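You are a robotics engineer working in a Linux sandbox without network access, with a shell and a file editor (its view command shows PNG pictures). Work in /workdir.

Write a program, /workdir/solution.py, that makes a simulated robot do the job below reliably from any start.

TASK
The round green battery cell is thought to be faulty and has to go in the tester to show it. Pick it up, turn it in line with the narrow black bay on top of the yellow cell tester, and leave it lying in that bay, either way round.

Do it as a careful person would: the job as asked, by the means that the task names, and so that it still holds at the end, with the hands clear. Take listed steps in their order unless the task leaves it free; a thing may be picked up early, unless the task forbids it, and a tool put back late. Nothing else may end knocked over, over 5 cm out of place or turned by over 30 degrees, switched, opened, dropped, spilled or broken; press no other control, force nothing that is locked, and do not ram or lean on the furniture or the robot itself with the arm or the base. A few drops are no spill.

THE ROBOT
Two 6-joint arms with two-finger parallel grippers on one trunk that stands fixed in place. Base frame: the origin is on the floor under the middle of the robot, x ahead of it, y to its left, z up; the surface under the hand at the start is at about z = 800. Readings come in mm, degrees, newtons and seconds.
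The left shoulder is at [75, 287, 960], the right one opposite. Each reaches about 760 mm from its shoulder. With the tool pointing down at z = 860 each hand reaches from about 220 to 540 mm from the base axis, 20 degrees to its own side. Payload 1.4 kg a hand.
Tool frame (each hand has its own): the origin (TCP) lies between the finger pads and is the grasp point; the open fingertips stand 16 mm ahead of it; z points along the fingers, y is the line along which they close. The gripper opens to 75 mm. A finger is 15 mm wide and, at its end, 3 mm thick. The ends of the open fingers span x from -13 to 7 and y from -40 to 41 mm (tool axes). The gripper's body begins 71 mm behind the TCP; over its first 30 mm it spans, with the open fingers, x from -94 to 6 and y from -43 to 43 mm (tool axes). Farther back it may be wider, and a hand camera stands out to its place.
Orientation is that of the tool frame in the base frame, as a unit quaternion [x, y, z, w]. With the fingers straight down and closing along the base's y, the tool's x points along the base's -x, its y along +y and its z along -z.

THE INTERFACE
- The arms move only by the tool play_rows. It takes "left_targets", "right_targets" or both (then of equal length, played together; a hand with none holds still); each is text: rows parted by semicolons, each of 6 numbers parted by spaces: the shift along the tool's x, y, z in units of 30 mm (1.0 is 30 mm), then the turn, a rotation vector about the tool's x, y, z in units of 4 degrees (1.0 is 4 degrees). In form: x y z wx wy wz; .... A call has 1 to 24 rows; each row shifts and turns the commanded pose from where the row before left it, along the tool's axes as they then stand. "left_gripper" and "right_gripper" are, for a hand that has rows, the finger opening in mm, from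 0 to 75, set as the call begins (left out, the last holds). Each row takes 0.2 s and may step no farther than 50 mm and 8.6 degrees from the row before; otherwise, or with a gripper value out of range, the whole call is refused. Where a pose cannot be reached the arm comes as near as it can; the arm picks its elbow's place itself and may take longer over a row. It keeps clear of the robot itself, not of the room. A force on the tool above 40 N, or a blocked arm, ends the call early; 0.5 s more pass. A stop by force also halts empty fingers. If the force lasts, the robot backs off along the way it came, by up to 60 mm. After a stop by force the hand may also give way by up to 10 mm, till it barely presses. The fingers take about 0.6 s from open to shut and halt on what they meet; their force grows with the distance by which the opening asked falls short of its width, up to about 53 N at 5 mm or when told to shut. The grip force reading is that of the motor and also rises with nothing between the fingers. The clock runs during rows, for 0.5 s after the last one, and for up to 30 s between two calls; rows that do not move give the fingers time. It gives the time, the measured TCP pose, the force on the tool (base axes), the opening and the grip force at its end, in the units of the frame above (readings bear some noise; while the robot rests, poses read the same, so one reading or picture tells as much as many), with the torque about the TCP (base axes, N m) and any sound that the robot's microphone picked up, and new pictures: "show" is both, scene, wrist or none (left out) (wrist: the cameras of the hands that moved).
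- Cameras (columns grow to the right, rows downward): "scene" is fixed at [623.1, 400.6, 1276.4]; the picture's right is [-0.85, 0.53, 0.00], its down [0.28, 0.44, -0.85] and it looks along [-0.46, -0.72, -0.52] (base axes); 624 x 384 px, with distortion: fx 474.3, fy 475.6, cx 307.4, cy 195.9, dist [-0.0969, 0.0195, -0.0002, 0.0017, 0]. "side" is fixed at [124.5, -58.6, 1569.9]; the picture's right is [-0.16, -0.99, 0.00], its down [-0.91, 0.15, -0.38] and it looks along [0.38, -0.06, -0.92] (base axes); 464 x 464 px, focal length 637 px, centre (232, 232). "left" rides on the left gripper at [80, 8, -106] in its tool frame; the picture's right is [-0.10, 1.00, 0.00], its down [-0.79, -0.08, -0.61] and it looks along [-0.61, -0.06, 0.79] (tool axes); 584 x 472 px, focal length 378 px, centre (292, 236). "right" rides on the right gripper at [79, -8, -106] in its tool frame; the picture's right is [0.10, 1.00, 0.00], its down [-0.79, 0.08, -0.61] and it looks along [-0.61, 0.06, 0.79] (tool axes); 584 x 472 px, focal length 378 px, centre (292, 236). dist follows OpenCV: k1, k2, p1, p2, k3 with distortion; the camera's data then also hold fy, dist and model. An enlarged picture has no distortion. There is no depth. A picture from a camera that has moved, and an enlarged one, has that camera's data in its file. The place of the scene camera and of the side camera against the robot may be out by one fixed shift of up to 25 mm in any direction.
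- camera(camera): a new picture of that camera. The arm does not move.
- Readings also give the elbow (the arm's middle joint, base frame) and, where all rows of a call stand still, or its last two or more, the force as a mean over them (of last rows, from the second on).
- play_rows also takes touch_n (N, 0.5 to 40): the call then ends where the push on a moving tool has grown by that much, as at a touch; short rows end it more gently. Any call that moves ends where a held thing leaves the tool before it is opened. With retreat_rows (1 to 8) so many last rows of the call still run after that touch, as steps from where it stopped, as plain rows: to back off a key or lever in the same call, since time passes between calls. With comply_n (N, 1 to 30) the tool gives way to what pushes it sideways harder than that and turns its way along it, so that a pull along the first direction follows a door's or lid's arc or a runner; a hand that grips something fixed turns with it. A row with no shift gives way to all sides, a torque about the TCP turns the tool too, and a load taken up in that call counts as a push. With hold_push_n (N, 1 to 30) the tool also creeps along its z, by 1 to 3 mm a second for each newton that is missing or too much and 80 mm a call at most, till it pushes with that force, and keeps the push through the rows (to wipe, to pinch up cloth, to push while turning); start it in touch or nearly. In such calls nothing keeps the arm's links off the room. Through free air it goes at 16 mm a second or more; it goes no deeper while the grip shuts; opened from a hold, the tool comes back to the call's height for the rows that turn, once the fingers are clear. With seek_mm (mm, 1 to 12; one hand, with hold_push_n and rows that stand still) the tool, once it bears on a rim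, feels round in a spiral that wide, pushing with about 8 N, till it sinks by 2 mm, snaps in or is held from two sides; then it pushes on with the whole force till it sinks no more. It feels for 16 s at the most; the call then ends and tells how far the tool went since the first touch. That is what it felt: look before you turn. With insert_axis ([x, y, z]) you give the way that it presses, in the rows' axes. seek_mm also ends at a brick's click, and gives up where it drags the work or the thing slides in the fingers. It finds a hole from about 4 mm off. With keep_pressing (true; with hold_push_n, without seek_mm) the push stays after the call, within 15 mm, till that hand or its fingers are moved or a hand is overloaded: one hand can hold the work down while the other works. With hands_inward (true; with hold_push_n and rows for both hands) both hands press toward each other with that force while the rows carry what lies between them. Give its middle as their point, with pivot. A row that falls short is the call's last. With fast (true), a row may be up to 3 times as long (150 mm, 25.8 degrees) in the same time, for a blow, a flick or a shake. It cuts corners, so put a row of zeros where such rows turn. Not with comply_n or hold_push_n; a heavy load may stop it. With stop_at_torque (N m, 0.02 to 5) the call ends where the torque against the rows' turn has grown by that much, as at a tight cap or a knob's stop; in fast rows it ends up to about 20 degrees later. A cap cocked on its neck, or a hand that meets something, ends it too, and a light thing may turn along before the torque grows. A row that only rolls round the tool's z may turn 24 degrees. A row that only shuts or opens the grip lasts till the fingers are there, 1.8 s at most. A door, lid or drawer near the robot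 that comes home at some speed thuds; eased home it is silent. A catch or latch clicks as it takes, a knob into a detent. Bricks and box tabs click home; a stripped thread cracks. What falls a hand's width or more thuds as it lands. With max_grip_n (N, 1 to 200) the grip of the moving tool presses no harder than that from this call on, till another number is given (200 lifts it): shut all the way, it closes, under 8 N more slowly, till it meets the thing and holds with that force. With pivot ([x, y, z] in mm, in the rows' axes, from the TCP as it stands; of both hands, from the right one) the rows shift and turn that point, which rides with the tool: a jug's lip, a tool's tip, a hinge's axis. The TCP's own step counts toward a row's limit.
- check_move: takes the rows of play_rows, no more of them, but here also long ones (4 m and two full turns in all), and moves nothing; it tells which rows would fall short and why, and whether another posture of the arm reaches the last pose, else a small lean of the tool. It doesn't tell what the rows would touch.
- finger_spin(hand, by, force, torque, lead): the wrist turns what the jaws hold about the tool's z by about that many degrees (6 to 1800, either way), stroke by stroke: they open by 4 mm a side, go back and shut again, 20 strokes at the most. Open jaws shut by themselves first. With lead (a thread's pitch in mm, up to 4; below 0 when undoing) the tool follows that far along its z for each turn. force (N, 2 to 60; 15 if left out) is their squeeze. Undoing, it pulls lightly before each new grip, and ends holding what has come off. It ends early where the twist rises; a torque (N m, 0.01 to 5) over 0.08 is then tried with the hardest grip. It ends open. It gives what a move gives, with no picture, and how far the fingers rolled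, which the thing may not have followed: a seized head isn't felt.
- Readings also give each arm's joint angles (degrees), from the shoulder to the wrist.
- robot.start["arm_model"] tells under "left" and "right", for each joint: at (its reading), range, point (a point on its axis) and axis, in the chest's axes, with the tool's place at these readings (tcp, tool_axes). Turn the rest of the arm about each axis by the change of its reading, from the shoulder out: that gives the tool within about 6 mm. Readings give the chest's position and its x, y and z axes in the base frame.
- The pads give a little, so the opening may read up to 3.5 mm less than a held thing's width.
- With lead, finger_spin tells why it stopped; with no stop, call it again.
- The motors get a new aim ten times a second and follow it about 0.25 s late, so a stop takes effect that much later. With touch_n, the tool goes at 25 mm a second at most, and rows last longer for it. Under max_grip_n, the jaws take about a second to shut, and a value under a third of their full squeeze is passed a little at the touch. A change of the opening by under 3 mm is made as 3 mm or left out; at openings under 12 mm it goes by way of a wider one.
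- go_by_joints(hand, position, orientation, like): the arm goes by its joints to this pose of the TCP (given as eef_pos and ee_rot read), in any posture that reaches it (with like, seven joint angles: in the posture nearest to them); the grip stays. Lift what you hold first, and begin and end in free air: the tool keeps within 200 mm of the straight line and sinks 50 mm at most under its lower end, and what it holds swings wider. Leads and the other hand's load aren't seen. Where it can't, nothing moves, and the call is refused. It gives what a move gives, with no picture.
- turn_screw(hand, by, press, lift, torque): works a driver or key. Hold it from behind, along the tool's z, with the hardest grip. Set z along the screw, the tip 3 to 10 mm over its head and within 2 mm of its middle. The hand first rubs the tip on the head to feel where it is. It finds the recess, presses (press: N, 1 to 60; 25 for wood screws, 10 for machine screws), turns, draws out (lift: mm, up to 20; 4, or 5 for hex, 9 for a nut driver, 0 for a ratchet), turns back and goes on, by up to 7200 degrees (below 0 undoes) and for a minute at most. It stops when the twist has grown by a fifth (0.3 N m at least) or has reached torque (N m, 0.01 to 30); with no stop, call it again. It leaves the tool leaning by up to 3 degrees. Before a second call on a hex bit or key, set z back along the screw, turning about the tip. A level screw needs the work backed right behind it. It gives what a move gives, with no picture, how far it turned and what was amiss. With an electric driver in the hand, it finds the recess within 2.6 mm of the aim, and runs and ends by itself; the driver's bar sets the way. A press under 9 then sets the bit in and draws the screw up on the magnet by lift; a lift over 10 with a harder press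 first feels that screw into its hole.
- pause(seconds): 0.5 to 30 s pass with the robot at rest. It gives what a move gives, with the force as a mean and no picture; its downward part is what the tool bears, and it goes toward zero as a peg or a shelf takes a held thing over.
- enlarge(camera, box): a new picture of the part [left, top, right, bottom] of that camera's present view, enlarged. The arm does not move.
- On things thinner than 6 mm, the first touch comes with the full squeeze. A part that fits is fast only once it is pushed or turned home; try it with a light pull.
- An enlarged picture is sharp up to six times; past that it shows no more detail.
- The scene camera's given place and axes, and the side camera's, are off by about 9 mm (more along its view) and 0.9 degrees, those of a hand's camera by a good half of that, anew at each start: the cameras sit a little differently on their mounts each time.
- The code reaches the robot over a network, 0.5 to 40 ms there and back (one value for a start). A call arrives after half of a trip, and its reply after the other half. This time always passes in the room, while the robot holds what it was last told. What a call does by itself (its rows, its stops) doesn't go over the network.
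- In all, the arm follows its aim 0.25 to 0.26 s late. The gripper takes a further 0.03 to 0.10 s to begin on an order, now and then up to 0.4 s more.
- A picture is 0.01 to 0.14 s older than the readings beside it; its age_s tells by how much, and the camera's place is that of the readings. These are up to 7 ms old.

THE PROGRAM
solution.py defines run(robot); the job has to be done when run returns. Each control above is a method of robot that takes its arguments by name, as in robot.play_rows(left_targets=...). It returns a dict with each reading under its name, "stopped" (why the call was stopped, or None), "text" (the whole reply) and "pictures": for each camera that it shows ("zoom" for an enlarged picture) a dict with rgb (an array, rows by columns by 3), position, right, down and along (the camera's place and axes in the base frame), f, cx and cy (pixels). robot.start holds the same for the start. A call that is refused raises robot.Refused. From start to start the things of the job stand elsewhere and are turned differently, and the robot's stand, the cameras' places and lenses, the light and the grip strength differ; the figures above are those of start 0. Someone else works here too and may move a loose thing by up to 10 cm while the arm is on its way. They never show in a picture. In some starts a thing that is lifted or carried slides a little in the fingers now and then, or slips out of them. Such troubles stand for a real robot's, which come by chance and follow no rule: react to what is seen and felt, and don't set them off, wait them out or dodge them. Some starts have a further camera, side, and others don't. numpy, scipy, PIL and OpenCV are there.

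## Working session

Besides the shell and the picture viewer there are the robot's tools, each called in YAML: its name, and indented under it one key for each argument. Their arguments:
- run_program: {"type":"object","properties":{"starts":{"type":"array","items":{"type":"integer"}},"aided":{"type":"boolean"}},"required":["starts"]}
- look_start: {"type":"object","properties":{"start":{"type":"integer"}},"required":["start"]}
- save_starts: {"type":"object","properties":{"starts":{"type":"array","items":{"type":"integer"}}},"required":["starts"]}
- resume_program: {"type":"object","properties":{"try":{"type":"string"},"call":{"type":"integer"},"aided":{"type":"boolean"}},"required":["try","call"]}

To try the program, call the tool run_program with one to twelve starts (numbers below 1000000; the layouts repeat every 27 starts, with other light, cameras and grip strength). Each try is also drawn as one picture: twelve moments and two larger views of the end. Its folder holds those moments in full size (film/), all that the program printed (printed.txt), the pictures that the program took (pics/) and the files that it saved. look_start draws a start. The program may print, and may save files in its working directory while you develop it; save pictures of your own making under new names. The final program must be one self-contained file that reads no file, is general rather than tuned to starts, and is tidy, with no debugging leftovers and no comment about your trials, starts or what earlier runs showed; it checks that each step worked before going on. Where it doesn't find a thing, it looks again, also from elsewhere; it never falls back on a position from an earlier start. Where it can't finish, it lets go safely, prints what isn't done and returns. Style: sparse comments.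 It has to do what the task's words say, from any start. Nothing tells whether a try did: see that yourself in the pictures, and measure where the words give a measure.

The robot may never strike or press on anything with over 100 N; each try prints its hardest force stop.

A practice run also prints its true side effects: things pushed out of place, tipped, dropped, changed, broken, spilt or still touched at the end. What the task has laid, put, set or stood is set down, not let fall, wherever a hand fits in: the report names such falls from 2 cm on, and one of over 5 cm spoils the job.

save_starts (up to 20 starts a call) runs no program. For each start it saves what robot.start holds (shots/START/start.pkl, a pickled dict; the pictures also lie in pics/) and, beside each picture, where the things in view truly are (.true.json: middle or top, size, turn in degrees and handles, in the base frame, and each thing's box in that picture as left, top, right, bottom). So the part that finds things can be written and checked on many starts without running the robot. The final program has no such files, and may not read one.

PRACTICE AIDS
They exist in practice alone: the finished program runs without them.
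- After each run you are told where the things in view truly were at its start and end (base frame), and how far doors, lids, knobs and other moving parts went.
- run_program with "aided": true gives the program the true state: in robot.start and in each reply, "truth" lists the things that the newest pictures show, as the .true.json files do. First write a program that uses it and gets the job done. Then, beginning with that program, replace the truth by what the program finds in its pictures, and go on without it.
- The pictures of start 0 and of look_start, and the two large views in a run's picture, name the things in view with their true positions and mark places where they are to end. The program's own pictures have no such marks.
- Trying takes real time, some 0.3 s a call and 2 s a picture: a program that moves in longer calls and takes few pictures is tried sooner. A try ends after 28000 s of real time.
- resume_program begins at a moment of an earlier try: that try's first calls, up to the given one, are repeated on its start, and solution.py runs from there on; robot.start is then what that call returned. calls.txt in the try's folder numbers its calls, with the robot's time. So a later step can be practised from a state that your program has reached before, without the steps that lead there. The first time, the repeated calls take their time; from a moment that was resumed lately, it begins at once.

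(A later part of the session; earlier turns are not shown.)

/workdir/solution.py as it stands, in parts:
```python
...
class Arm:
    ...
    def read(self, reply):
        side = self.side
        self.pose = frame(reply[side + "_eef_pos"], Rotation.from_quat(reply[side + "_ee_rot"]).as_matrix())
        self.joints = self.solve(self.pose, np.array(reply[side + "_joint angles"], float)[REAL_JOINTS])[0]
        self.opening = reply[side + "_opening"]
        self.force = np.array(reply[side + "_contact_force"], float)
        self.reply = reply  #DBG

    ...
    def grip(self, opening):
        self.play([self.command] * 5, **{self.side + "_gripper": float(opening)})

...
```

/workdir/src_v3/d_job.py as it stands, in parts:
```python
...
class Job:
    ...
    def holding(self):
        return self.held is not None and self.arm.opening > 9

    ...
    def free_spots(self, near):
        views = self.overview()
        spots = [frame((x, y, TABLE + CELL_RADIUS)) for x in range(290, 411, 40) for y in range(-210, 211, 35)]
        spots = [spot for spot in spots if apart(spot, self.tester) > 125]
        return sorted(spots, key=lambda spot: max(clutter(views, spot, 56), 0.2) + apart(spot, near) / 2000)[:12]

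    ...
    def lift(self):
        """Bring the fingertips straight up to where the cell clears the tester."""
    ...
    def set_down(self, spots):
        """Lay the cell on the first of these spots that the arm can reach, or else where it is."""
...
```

```bash
cd /workdir && cat src/d_job.py
```

```text
# The job

# How far a cell may be from a guess (shift, turn): lying loose, in the fingers, in the bay, unmoved.
LYING, HELD, SEATED, FIXED = (8, 8, 8, 1, 5, 6), (3, 0.5, 3, 1, 4, 1), (1, 1, 3, 1, 3, 2), (0.03,) * 6


def grasp(cell, lean, bite=BITE, setback=7.9):
    """The tool's pose round a cell, leaning toward the cell's x."""
    rotation = turn(y=-lean) @ DOWN
    corner = np.array([(lean / 45 - 1) * setback, 0, -bite])
    return cell @ frame(corner - rotation @ TIP_CORNER, rotation)


def toward_hand(cell, tool):
    """The cell's frame, rolled so that its z points toward the hand."""
    x, y = cell[:3, 0], unit(np.cross(cell[:3, 0], tool[:3, 2]))
    return frame(cell[:3, 3], np.c_[x, y, np.cross(x, y)])


def same_way(cell, other):
    return cell @ frame(rotation=turn(z=180 * (cell[:3, 0] @ other[:3, 0] < 0)))


class Route(collections.namedtuple("Route", "arm lean roll by_ends start end")):
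    """A way for one arm to bring the cell from one pose to another."""

    @property
    def opening(self):
        return 68.0 if self.by_ends else STRADDLE

    def pick(self, cell, bite=BITE):
        if self.by_ends:
            return grasp(level(cell, 90), self.lean, bite + 0.5, 5.2)
        return grasp(level(cell) @ frame(rotation=turn(x=self.roll)), self.lean, bite)

    def place(self):
        return self._replace(roll=0, lean=0 if self.by_ends else self.lean).pick(self.end)

    def is_like(self, other):
        return (self.arm is other.arm and self.by_ends == other.by_ends and abs(self.lean - other.lean) < 10
                and apart(self.start, other.start) < 30 and self.start[:3, 0] @ other.start[:3, 0] > 0.9)

    def is_clear(self, margin):
        pick, place = self.pick(self.start), self.place()
        return self.arm.is_clear(raised(pick, 45), shifted(pick, (-margin, 0, -margin / 2)), raised(pick, 45),
                                 raised(place, 25), place)


class Job:
    def __init__(self, robot):
        self.robot = robot
        self.arms = [Arm(robot, side) for side in HANDS]
        self.fixed = [name for name in robot.start["pictures"] if name not in HANDS]
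        self.views = [View(robot.start["pictures"][name]) for name in self.fixed]
        self.views += [arm.view(robot.start["pictures"][arm.side]) for arm in self.arms]
        self.arm = self.route = None
        self.failed = []  # routes that led to trouble
        self.tester = self.cell = None  # None while their place is not known
        self.held = None  # the cell's pose in the tool frame
        self.plus = 0.0  # its sign tells at which end of the cell's x the cap is, its size how surely

    # Finding things

    def overview(self):
        self.views = [View(self.robot.camera(camera=name)["pictures"][name]) for name in self.fixed]
        self.views += [arm.look() for arm in self.arms]
        return self.views

    def lookouts(self):
        """Sets of views, from more and more places."""
        if self.route is None:
            yield self.views
        for arm in self.arms:
            arm.park()
            arm.grip(WIDE)
        yield self.overview()
        for arm in self.arms:
            for swing, reach in itertools.product((-55, -25, 5), (250, 360)):
                heading = turn(z=swing * arm.outward)
                pose = frame((*arm.shoulder[:2], TABLE + 170) + heading @ (reach, 0, 0), heading @ DOWN)
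                if arm.room(pose) > 3 and arm.is_clear(pose):
                    arm.move(pose)
                    yield [arm.look()]
            arm.park()

    def find(self, spotter, views):
        return strongest([(score, pose) for view in views for score, pose in spotter(view)
                          if min(norm(pose[:3, 3] - arm.shoulder) for arm in self.arms) < 760])

    def survey(self):
        TAG[0] = "survey"  #DBG
        lookouts = self.lookouts()
        while self.tester is None or self.cell is None:
            views = next(lookouts, None)
            if views is None:
                raise Trouble(f"the {'tester' if self.tester is None else 'green cell'} is not to be seen")
            if self.tester is None:
                self.tester = self.find(spot_testers, views)
            if self.cell is None:
                self.cell = self.find(self.cells_in, views)
        dbg("survey tester", ps(self.tester), "cell", ps(self.cell))  #DBG

    def on_tester(self, cell):
        return self.tester is not None and abs(apply(inv(self.tester), cell[:3, 3])[:2]).max() < 47

    def cells_in(self, view):
        return [spot for spot in spot_cells(view, TESTER_HEIGHT) if self.on_tester(spot[1])] or spot_cells(view)

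    def sight_tester(self, view):
        """Measure the tester in a hand's view. Gives whether it is there."""
        fit = fit_tester(view, tester_guesses(view, self.tester))
        dbg("tester", ps(fit.pose), round(fit.share, 2), fit.count)  #DBG
        SHOTS[-1].update(tester=fit.pose)  #DBG
        if fit.share < 0.6:
            return False
        self.tester, self.arm.floor = fit.pose, fit.pose[2, 3] - TESTER_HEIGHT
        return True

    def expect_tester(self, view):
        if not self.sight_tester(view):
            self.tester = self.cell = None
            raise Trouble("the tester is not where it was")

    def measure_cell(self, view, guesses, spread, ends):
        """Fit the cell, with its cap at each of these ends, in a hand's view and in an enlargement of it."""
        guesses = [toward_hand(guess, self.arm.pose) for guess in guesses]
        # The flat end may stand out from the sleeve or from what is behind it, so both outlines are tried.
        shapes = list(itertools.product(ends, (True, False)))
        rough = [fit_cell(view, guesses, *shape, spread, (6, 14)).pose for shape in shapes]
        close = self.arm.zoom(view, np.vstack([apply(pose, CELL_BOX) for pose in rough]))
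        fine = {shape: fit_cell(close, [pose] + rough + guesses[:1], *shape, np.minimum(spread, 4), (8,))
                for shape, pose in zip(shapes, rough)}
        dbg("   fits", [(k, round(float(f.share), 2), int(f.count)) for k, f in fine.items()], round(self.plus, 2))  #DBG
        return {plus: best([fine[plus, True], fine[plus, False]]) for plus in ends}, close

    def cap_end(self):
        return 1 if self.plus > 0 else -1

    def accept_cell(self, fit):
        dbg("cell", ps(fit.pose), round(fit.share, 2), round(self.plus, 2))  #DBG
        for shot in SHOTS[-2:]: shot.update(cell=fit.pose, plus=self.cap_end())  #DBG
        if fit.share < 0.45:
            self.cell = None
            raise Trouble("the cell is not where it was")
        self.cell = toward_hand(fit.pose, self.arm.pose)

    def sight_lying(self, view, guesses):
        """Measure the loose cell, and learn at which end its cap is."""
        fits, close = self.measure_cell(view, guesses, LYING, (-1, 1))
        self.plus += cap_likeness(close, fits[1], 1) - cap_likeness(close, fits[-1], -1)
        self.accept_cell(fits[self.cap_end()])

    def sight_held(self, view):
        """Measure how the cell lies in the fingers, where it may have slid."""
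        if not self.holding():
            raise Trouble("the cell has left the fingers")
        before = self.arm.pose @ self.held
        slides = itertools.product((0, -6, 6), (0, -12, 12))
        guesses = [nudged(before, (x, 0, 0, 0, pitch, 0)) for x, pitch in slides]
        fits, close = self.measure_cell(view, guesses, HELD, (self.cap_end(),))
        fit = fits[self.cap_end()]
        # Mirror images in the contacts can spoil a fit, so a poor one counts only where the cell has clearly moved.
        if fit.share < 0.85:
            unmoved = best(fit_cell(close, [before], self.cap_end(), face, FIXED, (4,)) for face in (True, False))
            dbg("unmoved", round(unmoved.share, 2))  #DBG
            fit = unmoved if unmoved.share > min(0.55, fit.share - 0.1) else fit
        self.accept_cell(fit)
        self.held = inv(self.arm.pose) @ self.cell
        dbg("held", ps(self.held), self.arm.opening)  #DBG

    def holding(self):
        return self.held is not None and self.arm.opening > 9

    def bay(self, height=CELL_RADIUS):
        """The cell's pose in or over the bay, the way round that the route has it."""
        pose = self.tester @ frame(BAY + (0, 0, height))
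        return pose if self.route is None else same_way(pose, self.route.end)

    def offset(self):
        """The cell against the bay: x, y, the height of its axis, and its slant."""
        cell = inv(self.bay(0)) @ self.cell
        dbg("OFFSET", ps(cell))  #DBG
        return (*cell[:3, 3], np.degrees(np.arcsin(min(norm(cell[1:3, 0]), 1))))

    def is_clamped(self):
        """Whether the cell is down between the bay's contacts."""
        x, y, z, _ = self.offset()
        return z < CELL_RADIUS + 5.5 and np.hypot(x, y) < 3.5

    def sight_clamped(self):
        if not (self.holding() and self.sight_tester(self.arm.look())):
            return False
        self.cell = self.arm.pose @ self.held
        return self.is_clamped()

    # Planning

    def lying(self, cell, arm):
        return at_height(level(cell), arm.floor + TESTER_HEIGHT * self.on_tester(cell) + CELL_RADIUS)

    def fouls_tester(self, route):
        edge = np.linspace(FINGER[:-1], FINGER[1:], 10).reshape(-1, 3) + (0, route.opening / 2, 0)
        points = apply(route.pick(route.start), np.vstack([edge, edge * (1, -1, 1)]))
        low = points[points[:, 2] < route.arm.floor + TESTER_HEIGHT - 3]
        return (abs(apply(inv(level(self.tester)), low)[:, :2]) < BODY[1][:2]).all(axis=1).any()

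    def routes(self, arms, start, end):
        """Each way to bring the cell from start to end, with its room to the joints' limits; best first."""
        styles = [(0, False), (-10, False), (10, False)] + [(0, True)] * (not self.on_tester(end))
        found = []
        for arm, lean, (roll, by_ends), flip in itertools.product(arms, range(0, 46, 5), styles, (0, 180)):
            ways = [Route(arm, lean, roll, by_ends, self.lying(level(start, flip), arm),
                          self.lying(level(end, twist), arm)) for twist in (0, 180)]
            if roll == flip == 0:
                end_rooms = [arm.room(way.place(), raised(way.place(), 25)) for way in ways]
            route, pick = ways[np.argmax(end_rooms)], ways[0].pick(ways[0].start)
            room = min(arm.room(pick, raised(pick, 45)), max(end_rooms)) - 50 * self.fouls_tester(route)
            # A hand that leans far carries its camera low over what stands behind the cell.
            crowded = lean >= 30 and room > 0 and clutter(self.views, pick @ arm.mount, 30) > 0.16
            failures = sum(route.is_like(other) for other in self.failed)
            cost = lean + 1.5 * abs(roll) + 5 * by_ends + 30 * crowded + 12 * max(failures - 1, 0)
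            cost -= 4 * min(room, 10) + 0.1 * room
            found.append((cost, room, route))
        return [entry[1:] for entry in sorted(found, key=lambda entry: entry[0])]

    def best_route(self, arms, start, end, margins=(12, 6, 3)):
        candidates = [route for room, route in self.routes(arms, start, end) if room > 2][:24]
        return next((route for margin in margins for route in candidates if route.is_clear(margin)), None)

    def free_spots(self, near):
        views = self.overview()
        spots = [frame((x, y, TABLE + CELL_RADIUS)) for x in range(290, 411, 40) for y in range(-210, 211, 35)]
        spots = [spot for spot in spots if apart(spot, self.tester) > 125]
        return sorted(spots, key=lambda spot: max(clutter(views, spot, 56), 0.2) + apart(spot, near) / 2000)[:12]

    def plan(self):
        """Choose a route to the bay, or else to a free spot from which one leads there."""
        route = self.best_route(self.arms, self.cell, self.bay())
        if route is None:
            for spot in self.free_spots(self.cell):
                if self.best_route(self.arms, spot, self.bay()):
                    route = self.best_route(self.arms, self.cell, spot)
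                if route:
                    break
        # If none is open, the least bad one still leads to a closer look.
        self.route = route or self.routes(self.arms, self.cell, self.bay())[0][1]
        self.arm = self.route.arm
        dbg("plan", route is not None, self.arm.side, self.route[1:4], ps(self.route.start), ps(self.route.end))  #DBG

    # Steps

    def go_over(self, cell, distance):
        pose = backed(self.route._replace(roll=0).pick(cell), distance)
        self.arm.move(self.arm.reachable(pose, cell[:3, 3]))

    def visit_tester(self):
        TAG[0] = "tester"  #DBG
        self.arm.grip(WIDE)
        for distance in (90, 60):
            self.go_over(self.lying(self.bay(), self.arm), distance)
            self.expect_tester(self.arm.look())
        self.arm.withdraw(100)

    def visit_cell(self, final):
        """Look at the cell from near by, and fit the route to where it truly lies."""
        TAG[0] = "cell"  #DBG
        arm = self.arm
        for _ in range(4):
            before = self.route
            if abs(arm.opening - before.opening) > 3:
                arm.grip(before.opening)
            self.go_over(before.start, 90)
            view, self.plus = arm.look(), 0.0
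            self.sight_lying(view, [same_way(pose, before.start) for _, pose in self.cells_in(view)] or [before.start])
            if self.on_tester(self.cell):
                self.sight_tester(view)
            else:
                arm.floor = self.cell[2, 3] - CELL_RADIUS
            route = self.best_route([arm], self.cell, self.bay() if final else before.end, (6, 3, 0))
            if route is None:
                raise Trouble("the arm cannot bring the cell to the bay")
            self.route = route
            dbg("refined", self.route[1:4], ps(self.route.start), ps(self.route.end))  #DBG
            if route.is_like(before._replace(lean=route.lean)):
                return
        raise Trouble("the cell does not lie still")

    def pick(self):
        TAG[0] = "pick"  #DBG
        arm, route = self.arm, self.route
        # On the tester the fingertips stay above its rails and its button.
        bite = 1.0 if self.on_tester(self.cell) else BITE
        for tries in range(8):
            goal = route.pick(self.cell, bite)
            miss = (arm.pose[:3, 3] - goal[:3, 3]) @ level(self.cell)[:3, :3]
            off_line = step_between(goal, arm.pose)
            dbg("miss", miss.round(1), off_line.round(1))  #DBG
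            if norm(miss / (3, 2, 1)) < 0.8 + 0.15 * tries:
                break
            if abs(off_line[0]) < 6 and abs(off_line[1]) < 3.5 and off_line[2] > -35:
                arm.settle(goal, 0.8, 10)
            else:
                arm.settle(backed(goal, 26), 1.5, 15)
            self.sight_lying(arm.look(), [self.cell])
        else:
            raise Trouble("the fingers do not get round the cell")
        self.held = inv(arm.pose) @ self.cell
        self.held[1, 3] = 0
        arm.grip(0)
        dbg("gripped", arm.opening, arm.reply[arm.side + "_finger_force"], arm.force)  #DBG
        if not -4.5 < arm.opening - 2 * (CELL_HALF if route.by_ends else CELL_RADIUS) < 2:
            self.held = self.cell = None
            arm.grip(route.opening)
            raise Trouble("the fingers did not close on the cell")

    def lift(self):
        """Bring the fingertips straight up to where the cell clears the tester."""
        arm = self.arm
        start, tester, floor = arm.pose, self.tester, arm.floor
        rise = floor + TESTER_HEIGHT + CARRY - BITE - apply(start, TIP_CORNER)[2]
        if rise > 3:
            arm.rise(rise)
            if self.on_tester(start @ self.held) and self.sight_clamped():
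                self.tester, arm.floor = tester, floor
                arm.press(start, 3)
                self.release(LOOSE)
                raise Trouble("the tester comes up with the cell")

    def toward(self, tool):
        """A pose as seen against the tester, with the way there freed of the camera's tilt."""
        here, upright = self.arm.pose[:3, 3], level(self.tester)[:3, :3] @ self.tester[:3, :3].T
        return frame(here + upright @ (tool[:3, 3] - here), tool[:3, :3])

    def carry(self):
        """Bring the cell over the bay; follow the tester if it has been moved. Gives the view there."""
        TAG[0] = "carry"  #DBG
        for _ in range(3):
            self.lift()
            bay = at_height(self.bay(), max(self.tester[2, 3], self.arm.floor + TESTER_HEIGHT) + CARRY)
            self.arm.settle(bay @ inv(self.held), 4, 20)
            view = self.arm.look()
            if self.sight_tester(view):
                return view
            tester = self.find(spot_testers, self.overview())
            if tester is None:
                break
            self.tester = tester
        raise Trouble("the tester is not where it was")

    def line_up(self):
        view = self.carry()
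        TAG[0] = "line"  #DBG
        for tries in range(14):
            self.sight_held(view)
            slide = step_between(grasp(np.eye(4), self.route.lean), inv(self.held))
            if abs(slide[0]) > 10 or abs(slide[4]) > 18:
                raise Trouble("the cell has slid too far in the fingers")
            x, y, z, slant = self.offset()
            aside = np.hypot(x, 0.8 * y)
            if aside < 0.7 + 0.08 * tries and slant < 1.5 + 0.2 * tries and z < ENTRY + 2:
                return
            height = ENTRY if aside < 3 and slant < 3 else HOVER if aside < 8 else CARRY
            self.arm.settle(self.toward(self.bay(height) @ inv(self.held)), 0.6, 8)
            view = self.arm.look()
            if not self.sight_tester(view):
                view = self.carry()
        raise Trouble("the cell does not come in line with the bay")

    def insert(self):
        for force in (7, 9, 11):
            self.line_up()
            TAG[0] = "insert"  #DBG
            self.arm.press(self.toward(self.bay(CELL_RADIUS + 2) @ inv(self.held)), force)
            if self.sight_clamped():
                self.release(LOOSE)
                return
        raise Trouble("the cell does not go into the bay")

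    def release(self, opening):
        self.cell, self.held = self.arm.pose @ self.held, None
        self.arm.grip(opening)
        self.arm.rise(22)

    def seat(self):
        """The rails stop the fingers short of the bay's floor, so their tips press the cell home."""
        TAG[0] = "seat"  #DBG
        arm = self.arm

        def tips_on(height):
            return self.toward(grasp(self.bay(height), self.route.lean, -CELL_RADIUS))

        arm.grip(0)
        height = max(self.offset()[2], CELL_RADIUS) + 7
        for tries in range(6):
            arm.settle(tips_on(height), 0.8, 10)
            self.expect_tester(arm.look())
            miss = (arm.pose[:3, 3] - tips_on(height)[:3, 3]) @ self.tester[:3, :3]
            dbg("tips", miss.round(1))  #DBG
            if norm(miss[:2] / (3, 1)) < 1 + 0.2 * tries:
                break
        else:
            raise Trouble("the fingertips do not get over the cell")
        arm.press(tips_on(CELL_RADIUS - 3), 10)
        dbg("tips after", (arm.pose[:3, 3] - tips_on(CELL_RADIUS)[:3, 3]).round(1))  #DBG
        arm.rise(22)

    def verify(self):
        TAG[0] = "verify"  #DBG
        self.arm.grip(WIDE)
        view = self.arm.look()
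        self.expect_tester(view)
        fits = self.measure_cell(view, [self.bay()], SEATED, (-1, 1))[0]
        self.accept_cell(best(fits.values()))
        x, y, z, slant = self.offset()
        if abs(x) > 3 or abs(y) > 3 or z > CELL_RADIUS + 1.4 or slant > 4:
            raise Trouble("the cell does not lie flat in the bay")

    def set_down(self, spots):
        """Lay the cell on the first of these spots that the arm can reach, or else where it is."""
        TAG[0] = "down"  #DBG
        arm = self.arm
        self.lift()
        cells = [self.lying(level(spot, twist), arm) for spot in spots for twist in (0, 180)]
        tools = [cell @ inv(self.held) for cell in cells] + [self.route._replace(end=cell).place() for cell in cells]
        for tool in tools:
            if arm.room(tool, raised(tool, 45)) > 2 and arm.is_clear(raised(tool, 45), tool):
                arm.settle(raised(tool, TESTER_HEIGHT + CARRY - CELL_RADIUS), 4, 20)
                arm.settle(raised(tool, 15), 3, 10)
                break
        arm.press(raised(arm.pose, -70), 3)
        self.release(self.route.opening)

    def let_go(self):
        if self.holding():
            self.lift()
            self.set_down(self.free_spots(self.arm.pose))
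        if self.held is not None:
            self.held = self.cell = None

    def attempt(self):
        """One round of the job. Gives whether the cell then lies in the bay."""
        self.let_go()
        self.survey()
        for arm in self.arms:
            arm.park()
            arm.grip(STRADDLE)
        self.plan()
        final = self.on_tester(self.route.end)
        if final:
            self.visit_tester()
        self.visit_cell(final)
        x, y, z, slant = self.offset()
        if not (self.is_clamped() or (np.hypot(x, y) < 2.5 and z < ENTRY and slant < 8)):
            self.pick()
            if not final:
                self.set_down([self.route.end])
                return False
            self.insert()
        self.seat()
        self.verify()
        return True


def run(robot):
    job = Job(robot)
    done, reason = False, "the cell did not reach the bay"
    for _ in range(10):
        try:
            done = job.attempt()
        except (Trouble, robot.Refused) as trouble:
            reason = trouble
            job.failed += [job.route] if job.route else []
            dbg("TROUBLE", trouble); print("trouble:", trouble)  #DBG
        except Exception: dump(); raise  #DBG
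        if done:
            break
    for step in [job.let_go] + [arm.withdraw for arm in job.arms]:
        try:
            step()
        except (Trouble, robot.Refused) as trouble:
            print(f"The hands may not be clear: {trouble}.")
    print("The green cell lies in the tester's bay." if done else f"Not done: {reason}.")
    dump()  #DBG
```

```bash
cd /workdir && python - <<'E'
p='src/d_job.py'
s=open(p).read()
old='''        if self.holding():
            self.lift()
            self.set_down(self.free_spots(self.arm.pose))
        if self.held is not None:
            self.held = self.cell = None
'''
new='''        if self.held is None:
            return
        self.arm.grip(0)
        if self.holding():
            self.lift()
            self.set_down(self.free_spots(self.arm.pose))
        else:
            self.held = self.cell = None
'''
assert old in s
open(p,'w').write(s.replace(old,new))
E
(cat dev/inject.py; echo 'MODES=["cell0","cell1","tester0","tester1"]') > /tmp/inj.py; sh dev/build.sh /tmp/inj.py; python -c "import ast;ast.parse(open('solution.py').read())"; cat dev/sum.py; cat dev/log.sh
```

```text
import sys,glob,re,numpy as np
num=lambda s:[float(x) for x in re.findall(r'-?\d+\.?\d*',s)]
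for d in sorted(sum([glob.glob(f'/workdir/runs/{p}*') for p in sys.argv[1:]],[])):
    L=open(d+'/dbg.txt').read().split('\n'); G=lambda k:[l for l in L if l.startswith(k)]
    sv=num(G('survey')[0]); c0=num(G('cell ')[0]); T=np.array([num(l)[:7] for l in G('tester ')]); H=np.array([num(l)[:6] for l in G('held')]).reshape(-1,6)
    C=np.array([num(l)[:8] for l in G('cell ')]); O=[num(l) for l in G('OFFSET')]
    plans=[re.sub(r'plan (\w)\w* (\w)\w* \((.*?)\).*',r'\1\2(\3)',l).replace(' ','').replace('False','').replace('True','E') for l in G('plan')]
    ref=[re.sub(r'refined \((.*?)\).*',r'\1',l).replace(' ','').replace('False','').replace('True','E') for l in G('refined')]
    print(d[-8:],*plans,'>',ref[-1],'dcell %.0f'%np.hypot(c0[0]-sv[6],c0[1]-sv[7]),'picks',len(G('miss')),'line',len(H),'slide',np.ptp(H[-6:,[0,2,4]],axis=0).round(1) if len(H) else '',
      'Tmin %.2f'%T[:,6].min(),'tilt %.1f'%np.hypot(T[-1,3],T[-1,4]),'Cmin %.2f'%C[:,6].min(),'plus',C[-1,7],'end',O[-1][:3],'tips',len(G('tips ['))  ,'presses',len(G('   pressed')),*[l[8:40] for l in G('TROUBLE')],*[l[:30] for l in G('STOP')])
# usage: log.sh RUN [pattern-to-drop]
grep -v '   move' /workdir/runs/$1*/dbg.txt | grep -v '^every row' | cut -c1-${2:-170}
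```

run_program:
  starts: [108,109,110,111,112,114,115,117]

```text
start 108: the program ran to its end; ended at 83 s after 82 calls; force stops 0; side effects: none; picture: runs/024_start108/film.png
truly, at the start (base frame, mm): rechargeable cell middle [451.0, -184.0, 807.0], turned -108.0 degrees; tester bay top [459.0, -7.0, 822.0], turned 0.0 degrees; rechargeable cell middle [340.0, -241.0, 807.0], turned -90.0 degrees; tester spring contact middle [435.0, -7.0, 829.0], slid to -0.0 (shut 0.0, open 4.0); compartment divider middle [539.0, -193.0, 821.0], turned -90.0 degrees; flex film bag middle [559.0, -218.0, 841.0], its own corners [[534.0, -181.0, 842.0], [538.0, -258.0, 837.0], [577.0, -248.0, 842.0], [586.0, -184.0, 841.0]], 100% lying open; direction pad middle [527.0, -148.0, 806.0], turned -90.0 degrees; flex film bag middle [566.0, -227.0, 840.0], its own corners [[531.0, -176.0, 841.0], [534.0, -273.0, 835.0], [598.0, -276.0, 841.0], [602.0, -183.0, 837.0]], 100% lying open; cell tester middle [460.0, -31.0, 817.0], turned 0.0 degrees; load test button middle [487.0, -51.0, 825.0], slid to -0.0 (shut 0.0, open 3.0); compartment divider middle [539.0, -309.0, 821.0], turned -90.0 degrees; direction pad middle [544.0, -174.0, 806.0], turned -65.0 degrees; organiser lid middle [587.0, -253.0, 849.0], turned to -0.0 degrees (shut 0.0, open 185.0); round four-way contact pad middle [548.0, -293.0, 803.0], turned -90.0 degrees; large two-key contact pad middle [533.0, -338.0, 806.0], turned -90.0 degrees; glossy ribbed trigger middle [580.0, -293.0, 834.0], turned -90.0 degrees
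truly, at the end (base frame, mm): rechargeable cell middle [458.0, -6.0, 829.0], turned -178.0 degrees; tester bay top [457.0, -6.0, 822.0], turned 2.0 degrees; tester spring contact middle [431.0, -7.0, 829.0], slid to 1.4 (shut 0.0, open 4.0); cell tester middle [458.0, -30.0, 817.0], turned 2.0 degrees; load test button middle [486.0, -50.0, 825.0], slid to -0.0 (shut 0.0, open 3.0); direction pad middle [527.0, -148.0, 806.0], turned -90.0 degrees; direction pad middle [544.0, -174.0, 806.0], turned -65.0 degrees; compartment divider middle [539.0, -193.0, 821.0], turned -90.0 degrees; parts scale tare button middle [489.0, 205.0, 819.0], slid to -0.0 (shut 0.0, open 2.0); flex film bag middle [559.0, -218.0, 841.0], its own corners [[534.0, -181.0, 842.0], [538.0, -258.0, 837.0], [577.0, -248.0, 842.0], [586.0, -184.0, 841.0]], 100% lying open; flex film bag middle [566.0, -227.0, 840.0], its own corners [[531.0, -176.0, 841.0], [534.0, -273.0, 835.0], [598.0, -276.0, 841.0], [602.0, -183.0, 837.0]], 100% lying open; battery cover middle [584.0, -201.0, 805.0], turned -91.0 degrees; battery pack middle [602.0, -190.0, 805.0], turned -89.0 degrees; rechargeable cell middle [340.0, -241.0, 807.0], turned -90.0 degrees; light guide middle [611.0, -212.0, 808.0], turned -90.0 degrees; pry tool middle [613.0, -205.0, 803.0], turned -90.0 degrees
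truly, parts that move: tester spring contact slides from 0 (shut) to 4 (open) mm: -0 at the start, -0 to 1.4 on the way, 1.4 at the end; load test button slides from 0 (shut) to 3 (open) mm: -0 at the start, -0 to -0 on the way, -0 at the end; organiser lid turns from 0 (shut) to 185 (open) degrees: -0 at the start, -0 to -0 on the way, -0 at the end; parts scale tare button slides from 0 (shut) to 2 (open) mm: -0 at the start, -0 to -0 on the way, -0 at the end; controller direction pad slides from 0 (shut) to 2 (open) mm: -0 at the start, -0 to -0 on the way, -0 at the end
MODE cell0
The green cell lies in the tester's bay.

start 109: the program ran to its end; ended at 88 s after 86 calls; force stops 0; side effects: none; picture: runs/024_start109/film.png
truly, at the start (base frame, mm): rechargeable cell middle [383.0, -97.0, 807.0], turned -110.0 degrees; tester bay top [441.0, 34.0, 822.0], turned 0.0 degrees; rechargeable cell middle [321.0, -200.0, 807.0], turned -90.0 degrees; tester spring contact middle [416.0, 34.0, 829.0], slid to -0.0 (shut 0.0, open 4.0); cell tester middle [441.0, 10.0, 817.0], turned 0.0 degrees; load test button middle [468.0, -10.0, 825.0], slid to -0.0 (shut 0.0, open 3.0); parts scale tare button middle [539.0, 155.0, 819.0], slid to -0.0 (shut 0.0, open 2.0); direction pad middle [577.0, -198.0, 806.0], turned -90.0 degrees; compartment divider middle [589.0, -243.0, 821.0], turned -90.0 degrees; direction pad middle [594.0, -224.0, 806.0], turned -65.0 degrees; flex film bag middle [609.0, -268.0, 841.0], its own corners [[584.0, -231.0, 842.0], [588.0, -308.0, 837.0], [627.0, -298.0, 842.0], [636.0, -234.0, 841.0]], 100% lying open; parts scale middle [625.0, 210.0, 809.0], turned -90.0 degrees; flex film bag middle [616.0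, -277.0, 840.0], its own corners [[581.0, -226.0, 841.0], [584.0, -323.0, 835.0], [648.0, -326.0, 841.0], [651.0, -233.0, 837.0]], 100% lying open; compartment divider middle [589.0, -359.0, 821.0], turned -90.0 degrees; organiser lid middle [637.0, -303.0, 849.0], turned to -0.0 degrees (shut 0.0, open 185.0); battery cover middle [634.0, -251.0, 805.0], turned -91.0 degrees
truly, at the end (base frame, mm): rechargeable cell middle [442.0, 34.0, 829.0], turned 180.0 degrees; tester bay top [441.0, 34.0, 822.0], turned 0.0 degrees; tester spring contact middle [414.0, 34.0, 829.0], slid to 1.4 (shut 0.0, open 4.0); cell tester middle [441.0, 10.0, 817.0], turned 0.0 degrees; load test button middle [468.0, -10.0, 825.0], slid to -0.0 (shut 0.0, open 3.0); parts scale tare button middle [539.0, 155.0, 819.0], slid to -0.0 (shut 0.0, open 2.0); rechargeable cell middle [321.0, -200.0, 807.0], turned -90.0 degrees; parts scale middle [625.0, 210.0, 809.0], turned -90.0 degrees; direction pad middle [577.0, -198.0, 806.0], turned -90.0 degrees; direction pad middle [594.0, -224.0, 806.0], turned -65.0 degrees; compartment divider middle [589.0, -243.0, 821.0], turned -90.0 degrees; flex film bag middle [609.0, -268.0, 841.0], its own corners [[584.0, -231.0, 842.0], [588.0, -308.0, 837.0], [627.0, -298.0, 842.0], [636.0, -234.0, 841.0]], 100% lying open; battery cover middle [634.0, -251.0, 805.0], turned -91.0 degrees; flex film bag middle [616.0, -277.0, 840.0], its own corners [[581.0, -226.0, 841.0], [584.0, -323.0, 835.0], [648.0, -326.0, 841.0], [651.0, -233.0, 837.0]], 100% lying open; battery pack middle [652.0, -240.0, 805.0], turned -89.0 degrees; parts dish middle [610.0, 410.0, 821.0], turned -90.0 degrees
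truly, parts that move: tester spring contact slides from 0 (shut) to 4 (open) mm: -0 at the start, -0 to 1.4 on the way, 1.4 at the end; load test button slides from 0 (shut) to 3 (open) mm: -0 at the start, -0 to -0 on the way, -0 at the end; parts scale tare button slides from 0 (shut) to 2 (open) mm: -0 at the start, -0 to -0 on the way, -0 at the end; organiser lid turns from 0 (shut) to 185 (open) degrees: -0 at the start, -0 to -0 on the way, -0 at the end
MODE tester1
The green cell lies in the tester's bay.

start 110: the program ran to its end; ended at 118 s after 127 calls; force stops 0; side effects: none; picture: runs/024_start110/film.png
truly, at the start (base frame, mm): rechargeable cell middle [317.0, -117.0, 807.0], turned -8.0 degrees; tester bay top [459.0, -2.0, 822.0], turned 0.0 degrees; rechargeable cell middle [340.0, -236.0, 807.0], turned -90.0 degrees; tester spring contact middle [435.0, -2.0, 829.0], slid to -0.0 (shut 0.0, open 4.0); cell tester middle [460.0, -26.0, 817.0], turned 0.0 degrees; load test button middle [487.0, -46.0, 825.0], slid to -0.0 (shut 0.0, open 3.0); direction pad middle [527.0, -148.0, 806.0], turned -90.0 degrees; compartment divider middle [539.0, -193.0, 821.0], turned -90.0 degrees; parts scale tare button middle [489.0, 205.0, 819.0], slid to -0.0 (shut 0.0, open 2.0); flex film bag middle [559.0, -218.0, 841.0], its own corners [[534.0, -181.0, 842.0], [538.0, -258.0, 837.0], [577.0, -248.0, 842.0], [586.0, -184.0, 841.0]], 100% lying open; direction pad middle [544.0, -174.0, 806.0], turned -65.0 degrees; flex film bag middle [566.0, -227.0, 840.0], its own corners [[531.0, -176.0, 841.0], [534.0, -273.0, 835.0], [598.0, -276.0, 841.0], [602.0, -183.0, 837.0]], 100% lying open; compartment divider middle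 [539.0, -309.0, 821.0], turned -90.0 degrees; organiser lid middle [587.0, -253.0, 849.0], turned to -0.0 degrees (shut 0.0, open 185.0); round four-way contact pad middle [548.0, -293.0, 803.0], turned -90.0 degrees; battery cover middle [584.0, -201.0, 805.0], turned -91.0 degrees
truly, at the end (base frame, mm): rechargeable cell middle [460.0, -3.0, 829.0], turned 0.0 degrees; tester bay top [459.0, -2.0, 822.0], turned 0.0 degrees; tester spring contact middle [433.0, -2.0, 829.0], slid to 1.4 (shut 0.0, open 4.0); cell tester middle [460.0, -26.0, 817.0], turned 0.0 degrees; load test button middle [487.0, -46.0, 825.0], slid to -0.0 (shut 0.0, open 3.0); rechargeable cell middle [340.0, -236.0, 807.0], turned -90.0 degrees; direction pad middle [527.0, -148.0, 806.0], turned -90.0 degrees; parts scale tare button middle [489.0, 205.0, 819.0], slid to -0.0 (shut 0.0, open 2.0); direction pad middle [544.0, -174.0, 806.0], turned -65.0 degrees; compartment divider middle [539.0, -193.0, 821.0], turned -90.0 degrees; flex film bag middle [559.0, -218.0, 841.0], its own corners [[534.0, -181.0, 842.0], [538.0, -258.0, 837.0], [577.0, -248.0, 842.0], [586.0, -184.0, 841.0]], 100% lying open; flex film bag middle [566.0, -227.0, 840.0], its own corners [[531.0, -176.0, 841.0], [534.0, -273.0, 835.0], [598.0, -276.0, 841.0], [602.0, -183.0, 837.0]], 100% lying open; battery cover middle [584.0, -201.0, 805.0], turned -91.0 degrees; battery pack middle [602.0, -190.0, 805.0], turned -89.0 degrees; light guide middle [611.0, -212.0, 808.0], turned -90.0 degrees; mini screwdriver middle [637.0, -197.0, 805.0], turned -90.0 degrees
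truly, parts that move: tester spring contact slides from 0 (shut) to 4 (open) mm: -0 at the start, -0 to 1.5 on the way, 1.4 at the end; load test button slides from 0 (shut) to 3 (open) mm: -0 at the start, -0 to -0 on the way, -0 at the end; parts scale tare button slides from 0 (shut) to 2 (open) mm: -0 at the start, -0 to -0 on the way, -0 at the end; organiser lid turns from 0 (shut) to 185 (open) degrees: -0 at the start, -0 to -0 on the way, -0 at the end; controller direction pad slides from 0 (shut) to 2 (open) mm: -0 at the start, -0 to -0 on the way, -0 at the end
MODE tester0
The green cell lies in the tester's bay.

start 111: the program ran to its end; ended at 94 s after 93 calls; force stops 0; side effects: none; picture: runs/024_start111/film.png
truly, at the start (base frame, mm): rechargeable cell middle [232.0, 71.0, 807.0], turned -122.0 degrees; tester bay top [357.0, 84.0, 822.0], turned 0.0 degrees; tester spring contact middle [332.0, 84.0, 829.0], slid to -0.0 (shut 0.0, open 4.0); load test button middle [384.0, 40.0, 825.0], slid to -0.0 (shut 0.0, open 3.0); cell tester middle [357.0, 60.0, 817.0], turned 0.0 degrees; rechargeable cell middle [237.0, -150.0, 807.0], turned -90.0 degrees; parts scale tare button middle [489.0, 205.0, 819.0], slid to -0.0 (shut 0.0, open 2.0); parts scale middle [575.0, 260.0, 809.0], turned -90.0 degrees; direction pad middle [527.0, -148.0, 806.0], turned -90.0 degrees; parts dish middle [560.0, 460.0, 821.0], turned -90.0 degrees; organiser lid middle [587.0, -253.0, 849.0], turned to -0.0 degrees (shut 0.0, open 185.0); compartment divider middle [539.0, -309.0, 821.0], turned -90.0 degrees; parts organiser middle [587.0, -247.0, 821.0], turned -90.0 degrees; pry tool middle [613.0, -205.0, 803.0], turned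 -90.0 degrees; mini screwdriver middle [637.0, -197.0, 805.0], turned -90.0 degrees; large two-key contact pad middle [533.0, -338.0, 806.0], turned -90.0 degrees
truly, at the end (base frame, mm): rechargeable cell middle [357.0, 83.0, 829.0], turned 0.0 degrees; tester bay top [356.0, 84.0, 822.0], turned 0.0 degrees; tester spring contact middle [330.0, 84.0, 829.0], slid to 1.4 (shut 0.0, open 4.0); load test button middle [384.0, 40.0, 825.0], slid to -0.0 (shut 0.0, open 3.0); cell tester middle [357.0, 60.0, 817.0], turned 0.0 degrees; rechargeable cell middle [237.0, -150.0, 807.0], turned -90.0 degrees; parts scale middle [575.0, 260.0, 809.0], turned -90.0 degrees; direction pad middle [527.0, -148.0, 806.0], turned -90.0 degrees; compartment divider middle [539.0, -309.0, 821.0], turned -90.0 degrees; large two-key contact pad middle [533.0, -338.0, 806.0], turned -90.0 degrees; wide four-key contact pad middle [545.0, -340.0, 803.0], turned -90.0 degrees; round four-way contact pad middle [548.0, -293.0, 803.0], turned -90.0 degrees; diamond four-key contact pad middle [551.0, -347.0, 805.0], turned -90.0 degrees; flex film bag middle [566.0, -227.0, 840.0], its own corners [[531.0, -176.0, 841.0], [534.0, -273.0, 835.0], [598.0, -276.0, 841.0], [602.0, -183.0, 837.0]], 100% lying open; glossy ribbed trigger middle [580.0, -293.0, 834.0], turned -90.0 degrees; round button middle [580.0, -295.0, 825.0], turned -90.0 degrees
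truly, parts that move: tester spring contact slides from 0 (shut) to 4 (open) mm: -0 at the start, -0 to 1.4 on the way, 1.4 at the end; load test button slides from 0 (shut) to 3 (open) mm: -0 at the start, -0 to -0 on the way, -0 at the end; parts scale tare button slides from 0 (shut) to 2 (open) mm: -0 at the start, -0 to -0 on the way, -0 at the end; organiser lid turns from 0 (shut) to 185 (open) degrees: -0 at the start, -0 to -0 on the way, -0 at the end
MODE tester1
The green cell lies in the tester's bay.

start 112: the program ran to its end; ended at 100 s after 101 calls; force stops 0; side effects: none; picture: runs/024_start112/film.png
truly, at the start (base frame, mm): rechargeable cell middle [401.0, -71.0, 807.0], turned 123.0 degrees; tester bay top [509.0, -35.0, 822.0], turned 0.0 degrees; rechargeable cell middle [390.0, -269.0, 807.0], turned -90.0 degrees; tester spring contact middle [485.0, -35.0, 829.0], slid to -0.0 (shut 0.0, open 4.0); cell tester middle [510.0, -59.0, 817.0], turned 0.0 degrees; load test button middle [537.0, -79.0, 825.0], slid to -0.0 (shut 0.0, open 3.0); direction pad middle [577.0, -148.0, 806.0], turned -90.0 degrees; compartment divider middle [589.0, -193.0, 821.0], turned -90.0 degrees; direction pad middle [594.0, -174.0, 806.0], turned -65.0 degrees; flex film bag middle [609.0, -218.0, 841.0], its own corners [[584.0, -181.0, 842.0], [588.0, -258.0, 837.0], [627.0, -248.0, 842.0], [636.0, -184.0, 841.0]], 100% lying open; parts scale tare button middle [539.0, 205.0, 819.0], slid to -0.0 (shut 0.0, open 2.0); flex film bag middle [616.0, -227.0, 840.0], its own corners [[581.0, -176.0, 841.0], [584.0, -273.0, 835.0], [648.0, -276.0, 841.0], [652.0, -183.0, 837.0]], 100% lying open; compartment divider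 middle [589.0, -309.0, 821.0], turned -90.0 degrees; organiser lid middle [637.0, -253.0, 849.0], turned to -0.0 degrees (shut 0.0, open 185.0); round four-way contact pad middle [598.0, -293.0, 803.0], turned -90.0 degrees; battery cover middle [634.0, -201.0, 805.0], turned -91.0 degrees
truly, at the end (base frame, mm): rechargeable cell middle [511.0, -36.0, 829.0], turned -180.0 degrees; tester bay top [510.0, -35.0, 822.0], turned 0.0 degrees; tester spring contact middle [484.0, -35.0, 829.0], slid to 1.4 (shut 0.0, open 4.0); cell tester middle [510.0, -59.0, 817.0], turned 0.0 degrees; load test button middle [537.0, -79.0, 825.0], slid to -0.0 (shut 0.0, open 3.0); direction pad middle [577.0, -148.0, 806.0], turned -90.0 degrees; rechargeable cell middle [390.0, -269.0, 807.0], turned -90.0 degrees; direction pad middle [594.0, -174.0, 806.0], turned -65.0 degrees; compartment divider middle [589.0, -193.0, 821.0], turned -90.0 degrees; flex film bag middle [609.0, -218.0, 841.0], its own corners [[584.0, -181.0, 842.0], [588.0, -258.0, 837.0], [627.0, -248.0, 842.0], [636.0, -184.0, 841.0]], 100% lying open; flex film bag middle [616.0, -227.0, 840.0], its own corners [[581.0, -176.0, 841.0], [584.0, -273.0, 835.0], [648.0, -276.0, 841.0], [652.0, -183.0, 837.0]], 100% lying open; battery cover middle [634.0, -201.0, 805.0], turned -91.0 degrees; battery pack middle [652.0, -190.0, 805.0], turned -89.0 degrees; light guide middle [661.0, -212.0, 808.0], turned -90.0 degrees; parts scale tare button middle [539.0, 205.0, 819.0], slid to -0.0 (shut 0.0, open 2.0); organiser lid middle [637.0, -253.0, 849.0], turned to -0.0 degrees (shut 0.0, open 185.0)
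truly, parts that move: tester spring contact slides from 0 (shut) to 4 (open) mm: -0 at the start, -0 to 1.4 on the way, 1.4 at the end; load test button slides from 0 (shut) to 3 (open) mm: -0 at the start, -0 to -0 on the way, -0 at the end; parts scale tare button slides from 0 (shut) to 2 (open) mm: -0 at the start, -0 to -0 on the way, -0 at the end; organiser lid turns from 0 (shut) to 185 (open) degrees: -0 at the start, -0 to -0 on the way, -0 at the end
MODE tester0
The green cell lies in the tester's bay.

start 114: the program ran to its end; ended at 97 s after 94 calls; force stops 0; side effects: none; picture: runs/024_start114/film.png
truly, at the start (base frame, mm): rechargeable cell middle [332.0, -172.0, 807.0], turned -40.0 degrees; tester bay top [459.0, -12.0, 822.0], turned 0.0 degrees; rechargeable cell middle [340.0, -246.0, 807.0], turned -90.0 degrees; tester spring contact middle [435.0, -12.0, 829.0], slid to -0.0 (shut 0.0, open 4.0); cell tester middle [460.0, -36.0, 817.0], turned 0.0 degrees; load test button middle [487.0, -56.0, 825.0], slid to -0.0 (shut 0.0, open 3.0); compartment divider middle [539.0, -193.0, 821.0], turned -90.0 degrees; compartment divider middle [539.0, -309.0, 821.0], turned -90.0 degrees; flex film bag middle [559.0, -218.0, 841.0], its own corners [[534.0, -181.0, 842.0], [538.0, -258.0, 837.0], [577.0, -248.0, 842.0], [586.0, -184.0, 841.0]], 100% lying open; flex film bag middle [566.0, -227.0, 840.0], its own corners [[531.0, -176.0, 841.0], [534.0, -273.0, 835.0], [598.0, -276.0, 841.0], [602.0, -183.0, 837.0]], 100% lying open; direction pad middle [527.0, -148.0, 806.0], turned -90.0 degrees; large two-key contact pad middle [533.0, -338.0, 806.0], turned -90.0 degrees; round four-way contact pad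 middle [548.0, -293.0, 803.0], turned -90.0 degrees; direction pad middle [544.0, -174.0, 806.0], turned -65.0 degrees; organiser lid middle [587.0, -253.0, 849.0], turned to -0.0 degrees (shut 0.0, open 185.0); wide four-key contact pad middle [545.0, -340.0, 803.0], turned -90.0 degrees
truly, at the end (base frame, mm): rechargeable cell middle [460.0, -12.0, 829.0], turned 0.0 degrees; tester bay top [459.0, -12.0, 822.0], turned 0.0 degrees; tester spring contact middle [433.0, -12.0, 829.0], slid to 1.4 (shut 0.0, open 4.0); load test button middle [487.0, -56.0, 825.0], slid to -0.0 (shut 0.0, open 3.0); cell tester middle [460.0, -36.0, 817.0], turned 0.0 degrees; direction pad middle [527.0, -148.0, 806.0], turned -90.0 degrees; direction pad middle [544.0, -174.0, 806.0], turned -65.0 degrees; compartment divider middle [539.0, -193.0, 821.0], turned -90.0 degrees; flex film bag middle [559.0, -218.0, 841.0], its own corners [[534.0, -181.0, 842.0], [538.0, -258.0, 837.0], [577.0, -248.0, 842.0], [586.0, -184.0, 841.0]], 100% lying open; parts scale tare button middle [489.0, 205.0, 819.0], slid to -0.0 (shut 0.0, open 2.0); flex film bag middle [566.0, -227.0, 840.0], its own corners [[531.0, -176.0, 841.0], [534.0, -273.0, 835.0], [598.0, -276.0, 841.0], [602.0, -183.0, 837.0]], 100% lying open; battery cover middle [584.0, -201.0, 805.0], turned -91.0 degrees; battery pack middle [602.0, -190.0, 805.0], turned -89.0 degrees; light guide middle [611.0, -212.0, 808.0], turned -90.0 degrees; mini screwdriver middle [637.0, -197.0, 805.0], turned -90.0 degrees; pry tool middle [613.0, -205.0, 803.0], turned -90.0 degrees
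truly, parts that move: tester spring contact slides from 0 (shut) to 4 (open) mm: -0 at the start, -0 to 1.5 on the way, 1.4 at the end; load test button slides from 0 (shut) to 3 (open) mm: -0 at the start, -0 to -0 on the way, -0 at the end; organiser lid turns from 0 (shut) to 185 (open) degrees: -0 at the start, -0 to -0 on the way, -0 at the end; parts scale tare button slides from 0 (shut) to 2 (open) mm: -0 at the start, -0 to -0 on the way, -0 at the end; controller direction pad slides from 0 (shut) to 2 (open) mm: -0 at the start, -0 to -0 on the way, -0 at the end
MODE tester1
The green cell lies in the tester's bay.

start 115: the program ran to its end; ended at 89 s after 90 calls; force stops 0; side effects: none; picture: runs/024_start115/film.png
truly, at the start (base frame, mm): rechargeable cell middle [265.0, -156.0, 807.0], turned -51.0 degrees; tester bay top [338.0, 34.0, 822.0], turned 0.0 degrees; tester spring contact middle [313.0, 34.0, 829.0], slid to -0.0 (shut 0.0, open 4.0); cell tester middle [338.0, 10.0, 817.0], turned 0.0 degrees; rechargeable cell middle [218.0, -200.0, 807.0], turned -90.0 degrees; load test button middle [365.0, -10.0, 825.0], slid to -0.0 (shut 0.0, open 3.0); parts scale tare button middle [489.0, 155.0, 819.0], slid to -0.0 (shut 0.0, open 2.0); direction pad middle [527.0, -198.0, 806.0], turned -90.0 degrees; compartment divider middle [539.0, -243.0, 821.0], turned -90.0 degrees; direction pad middle [544.0, -224.0, 806.0], turned -65.0 degrees; flex film bag middle [559.0, -268.0, 841.0], its own corners [[534.0, -231.0, 842.0], [538.0, -308.0, 837.0], [577.0, -298.0, 842.0], [586.0, -234.0, 841.0]], 100% lying open; flex film bag middle [566.0, -277.0, 840.0], its own corners [[531.0, -226.0, 841.0],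 [534.0, -323.0, 835.0], [598.0, -326.0, 841.0], [601.0, -233.0, 837.0]], 100% lying open; compartment divider middle [539.0, -359.0, 821.0], turned -90.0 degrees; organiser lid middle [587.0, -303.0, 849.0], turned to -0.0 degrees (shut 0.0, open 185.0); battery cover middle [584.0, -251.0, 805.0], turned -91.0 degrees; battery pack middle [602.0, -240.0, 805.0], turned -89.0 degrees
truly, at the end (base frame, mm): rechargeable cell middle [338.0, 36.0, 829.0], turned 1.0 degrees; tester bay top [337.0, 34.0, 822.0], turned 1.0 degrees; tester spring contact middle [311.0, 34.0, 829.0], slid to 1.4 (shut 0.0, open 4.0); load test button middle [365.0, -10.0, 825.0], slid to -0.0 (shut 0.0, open 3.0); cell tester middle [338.0, 10.0, 817.0], turned 1.0 degrees; parts scale tare button middle [489.0, 155.0, 819.0], slid to -0.0 (shut 0.0, open 2.0); rechargeable cell middle [218.0, -200.0, 807.0], turned -90.0 degrees; parts scale middle [575.0, 210.0, 809.0], turned -90.0 degrees; direction pad middle [527.0, -198.0, 806.0], turned -90.0 degrees; parts dish middle [560.0, 410.0, 821.0], turned -90.0 degrees; direction pad middle [544.0, -224.0, 806.0], turned -65.0 degrees; compartment divider middle [539.0, -243.0, 821.0], turned -90.0 degrees; flex film bag middle [559.0, -268.0, 841.0], its own corners [[534.0, -231.0, 842.0], [538.0, -308.0, 837.0], [577.0, -298.0, 842.0], [586.0, -234.0, 841.0]], 100% lying open; flex film bag middle [566.0, -277.0, 840.0], its own corners [[531.0, -226.0, 841.0], [534.0, -323.0, 835.0], [598.0, -326.0, 841.0], [601.0, -233.0, 837.0]], 100% lying open; battery cover middle [584.0, -251.0, 805.0], turned -91.0 degrees; organiser lid middle [587.0, -303.0, 849.0], turned to -0.0 degrees (shut 0.0, open 185.0)
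truly, parts that move: tester spring contact slides from 0 (shut) to 4 (open) mm: -0 at the start, -0 to 1.4 on the way, 1.4 at the end; load test button slides from 0 (shut) to 3 (open) mm: -0 at the start, -0 to -0 on the way, -0 at the end; parts scale tare button slides from 0 (shut) to 2 (open) mm: -0 at the start, -0 to -0 on the way, -0 at the end; organiser lid turns from 0 (shut) to 185 (open) degrees: -0 at the start, -0 to -0 on the way, -0 at the end
MODE tester1
The green cell lies in the tester's bay.

start 117: the program ran to its end; ended at 113 s after 119 calls; force stops 0; side effects: none; picture: runs/024_start117/film.png
truly, at the start (base frame, mm): rechargeable cell middle [373.0, -77.0, 807.0], turned 164.0 degrees; tester bay top [444.0, 84.0, 822.0], turned 0.0 degrees; rechargeable cell middle [324.0, -150.0, 807.0], turned -90.0 degrees; tester spring contact middle [419.0, 84.0, 829.0], slid to -0.0 (shut 0.0, open 4.0); cell tester middle [444.0, 60.0, 817.0], turned 0.0 degrees; load test button middle [471.0, 40.0, 825.0], slid to -0.0 (shut 0.0, open 3.0); parts scale tare button middle [539.0, 205.0, 819.0], slid to -0.0 (shut 0.0, open 2.0); direction pad middle [577.0, -148.0, 806.0], turned -90.0 degrees; compartment divider middle [589.0, -193.0, 821.0], turned -90.0 degrees; direction pad middle [594.0, -174.0, 806.0], turned -65.0 degrees; flex film bag middle [609.0, -218.0, 841.0], its own corners [[584.0, -181.0, 842.0], [588.0, -258.0, 837.0], [627.0, -248.0, 842.0], [636.0, -184.0, 841.0]], 100% lying open; flex film bag middle [616.0, -227.0, 840.0], its own corners [[581.0, -176.0, 841.0], [584.0, -273.0, 835.0], [648.0, -276.0, 841.0], [652.0, -183.0, 837.0]], 100% lying open; organiser lid middle [637.0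, -253.0, 849.0], turned to -0.0 degrees (shut 0.0, open 185.0); parts scale middle [625.0, 260.0, 809.0], turned -90.0 degrees; battery cover middle [634.0, -201.0, 805.0], turned -91.0 degrees; parts organiser middle [637.0, -247.0, 821.0], turned -90.0 degrees
truly, at the end (base frame, mm): rechargeable cell middle [445.0, 83.0, 829.0], turned 180.0 degrees; tester bay top [444.0, 84.0, 822.0], turned 0.0 degrees; tester spring contact middle [417.0, 84.0, 829.0], slid to 1.4 (shut 0.0, open 4.0); cell tester middle [444.0, 60.0, 817.0], turned 0.0 degrees; load test button middle [471.0, 40.0, 825.0], slid to -0.0 (shut 0.0, open 3.0); parts scale tare button middle [539.0, 205.0, 819.0], slid to -0.0 (shut 0.0, open 2.0); rechargeable cell middle [324.0, -150.0, 807.0], turned -90.0 degrees; parts scale middle [625.0, 260.0, 809.0], turned -90.0 degrees; direction pad middle [577.0, -148.0, 806.0], turned -90.0 degrees; direction pad middle [594.0, -174.0, 806.0], turned -65.0 degrees; compartment divider middle [589.0, -309.0, 821.0], turned -90.0 degrees; large two-key contact pad middle [583.0, -338.0, 806.0], turned -90.0 degrees; flex film bag middle [616.0, -227.0, 840.0], its own corners [[581.0, -176.0, 841.0], [584.0, -273.0, 835.0], [648.0, -276.0, 841.0], [652.0, -183.0, 837.0]], 100% lying open; battery cover middle [634.0, -201.0, 805.0], turned -91.0 degrees; wide four-key contact pad middle [595.0, -340.0, 803.0], turned -90.0 degrees; battery pack middle [652.0, -190.0, 805.0], turned -89.0 degrees
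truly, parts that move: tester spring contact slides from 0 (shut) to 4 (open) mm: -0 at the start, -0 to 1.4 on the way, 1.4 at the end; load test button slides from 0 (shut) to 3 (open) mm: -0 at the start, -0 to -0 on the way, -0 at the end; parts scale tare button slides from 0 (shut) to 2 (open) mm: -0 at the start, -0 to -0 on the way, -0 at the end; organiser lid turns from 0 (shut) to 185 (open) degrees: -0 at the start, -0 to -0 on the way, -0 at the end; controller direction pad slides from 0 (shut) to 2 (open) mm: -0 at the start, -0 to -0 on the way, -0 at the end
MODE cell1
trouble: the cell is not where it was
The green cell lies in the tester's bay.
```

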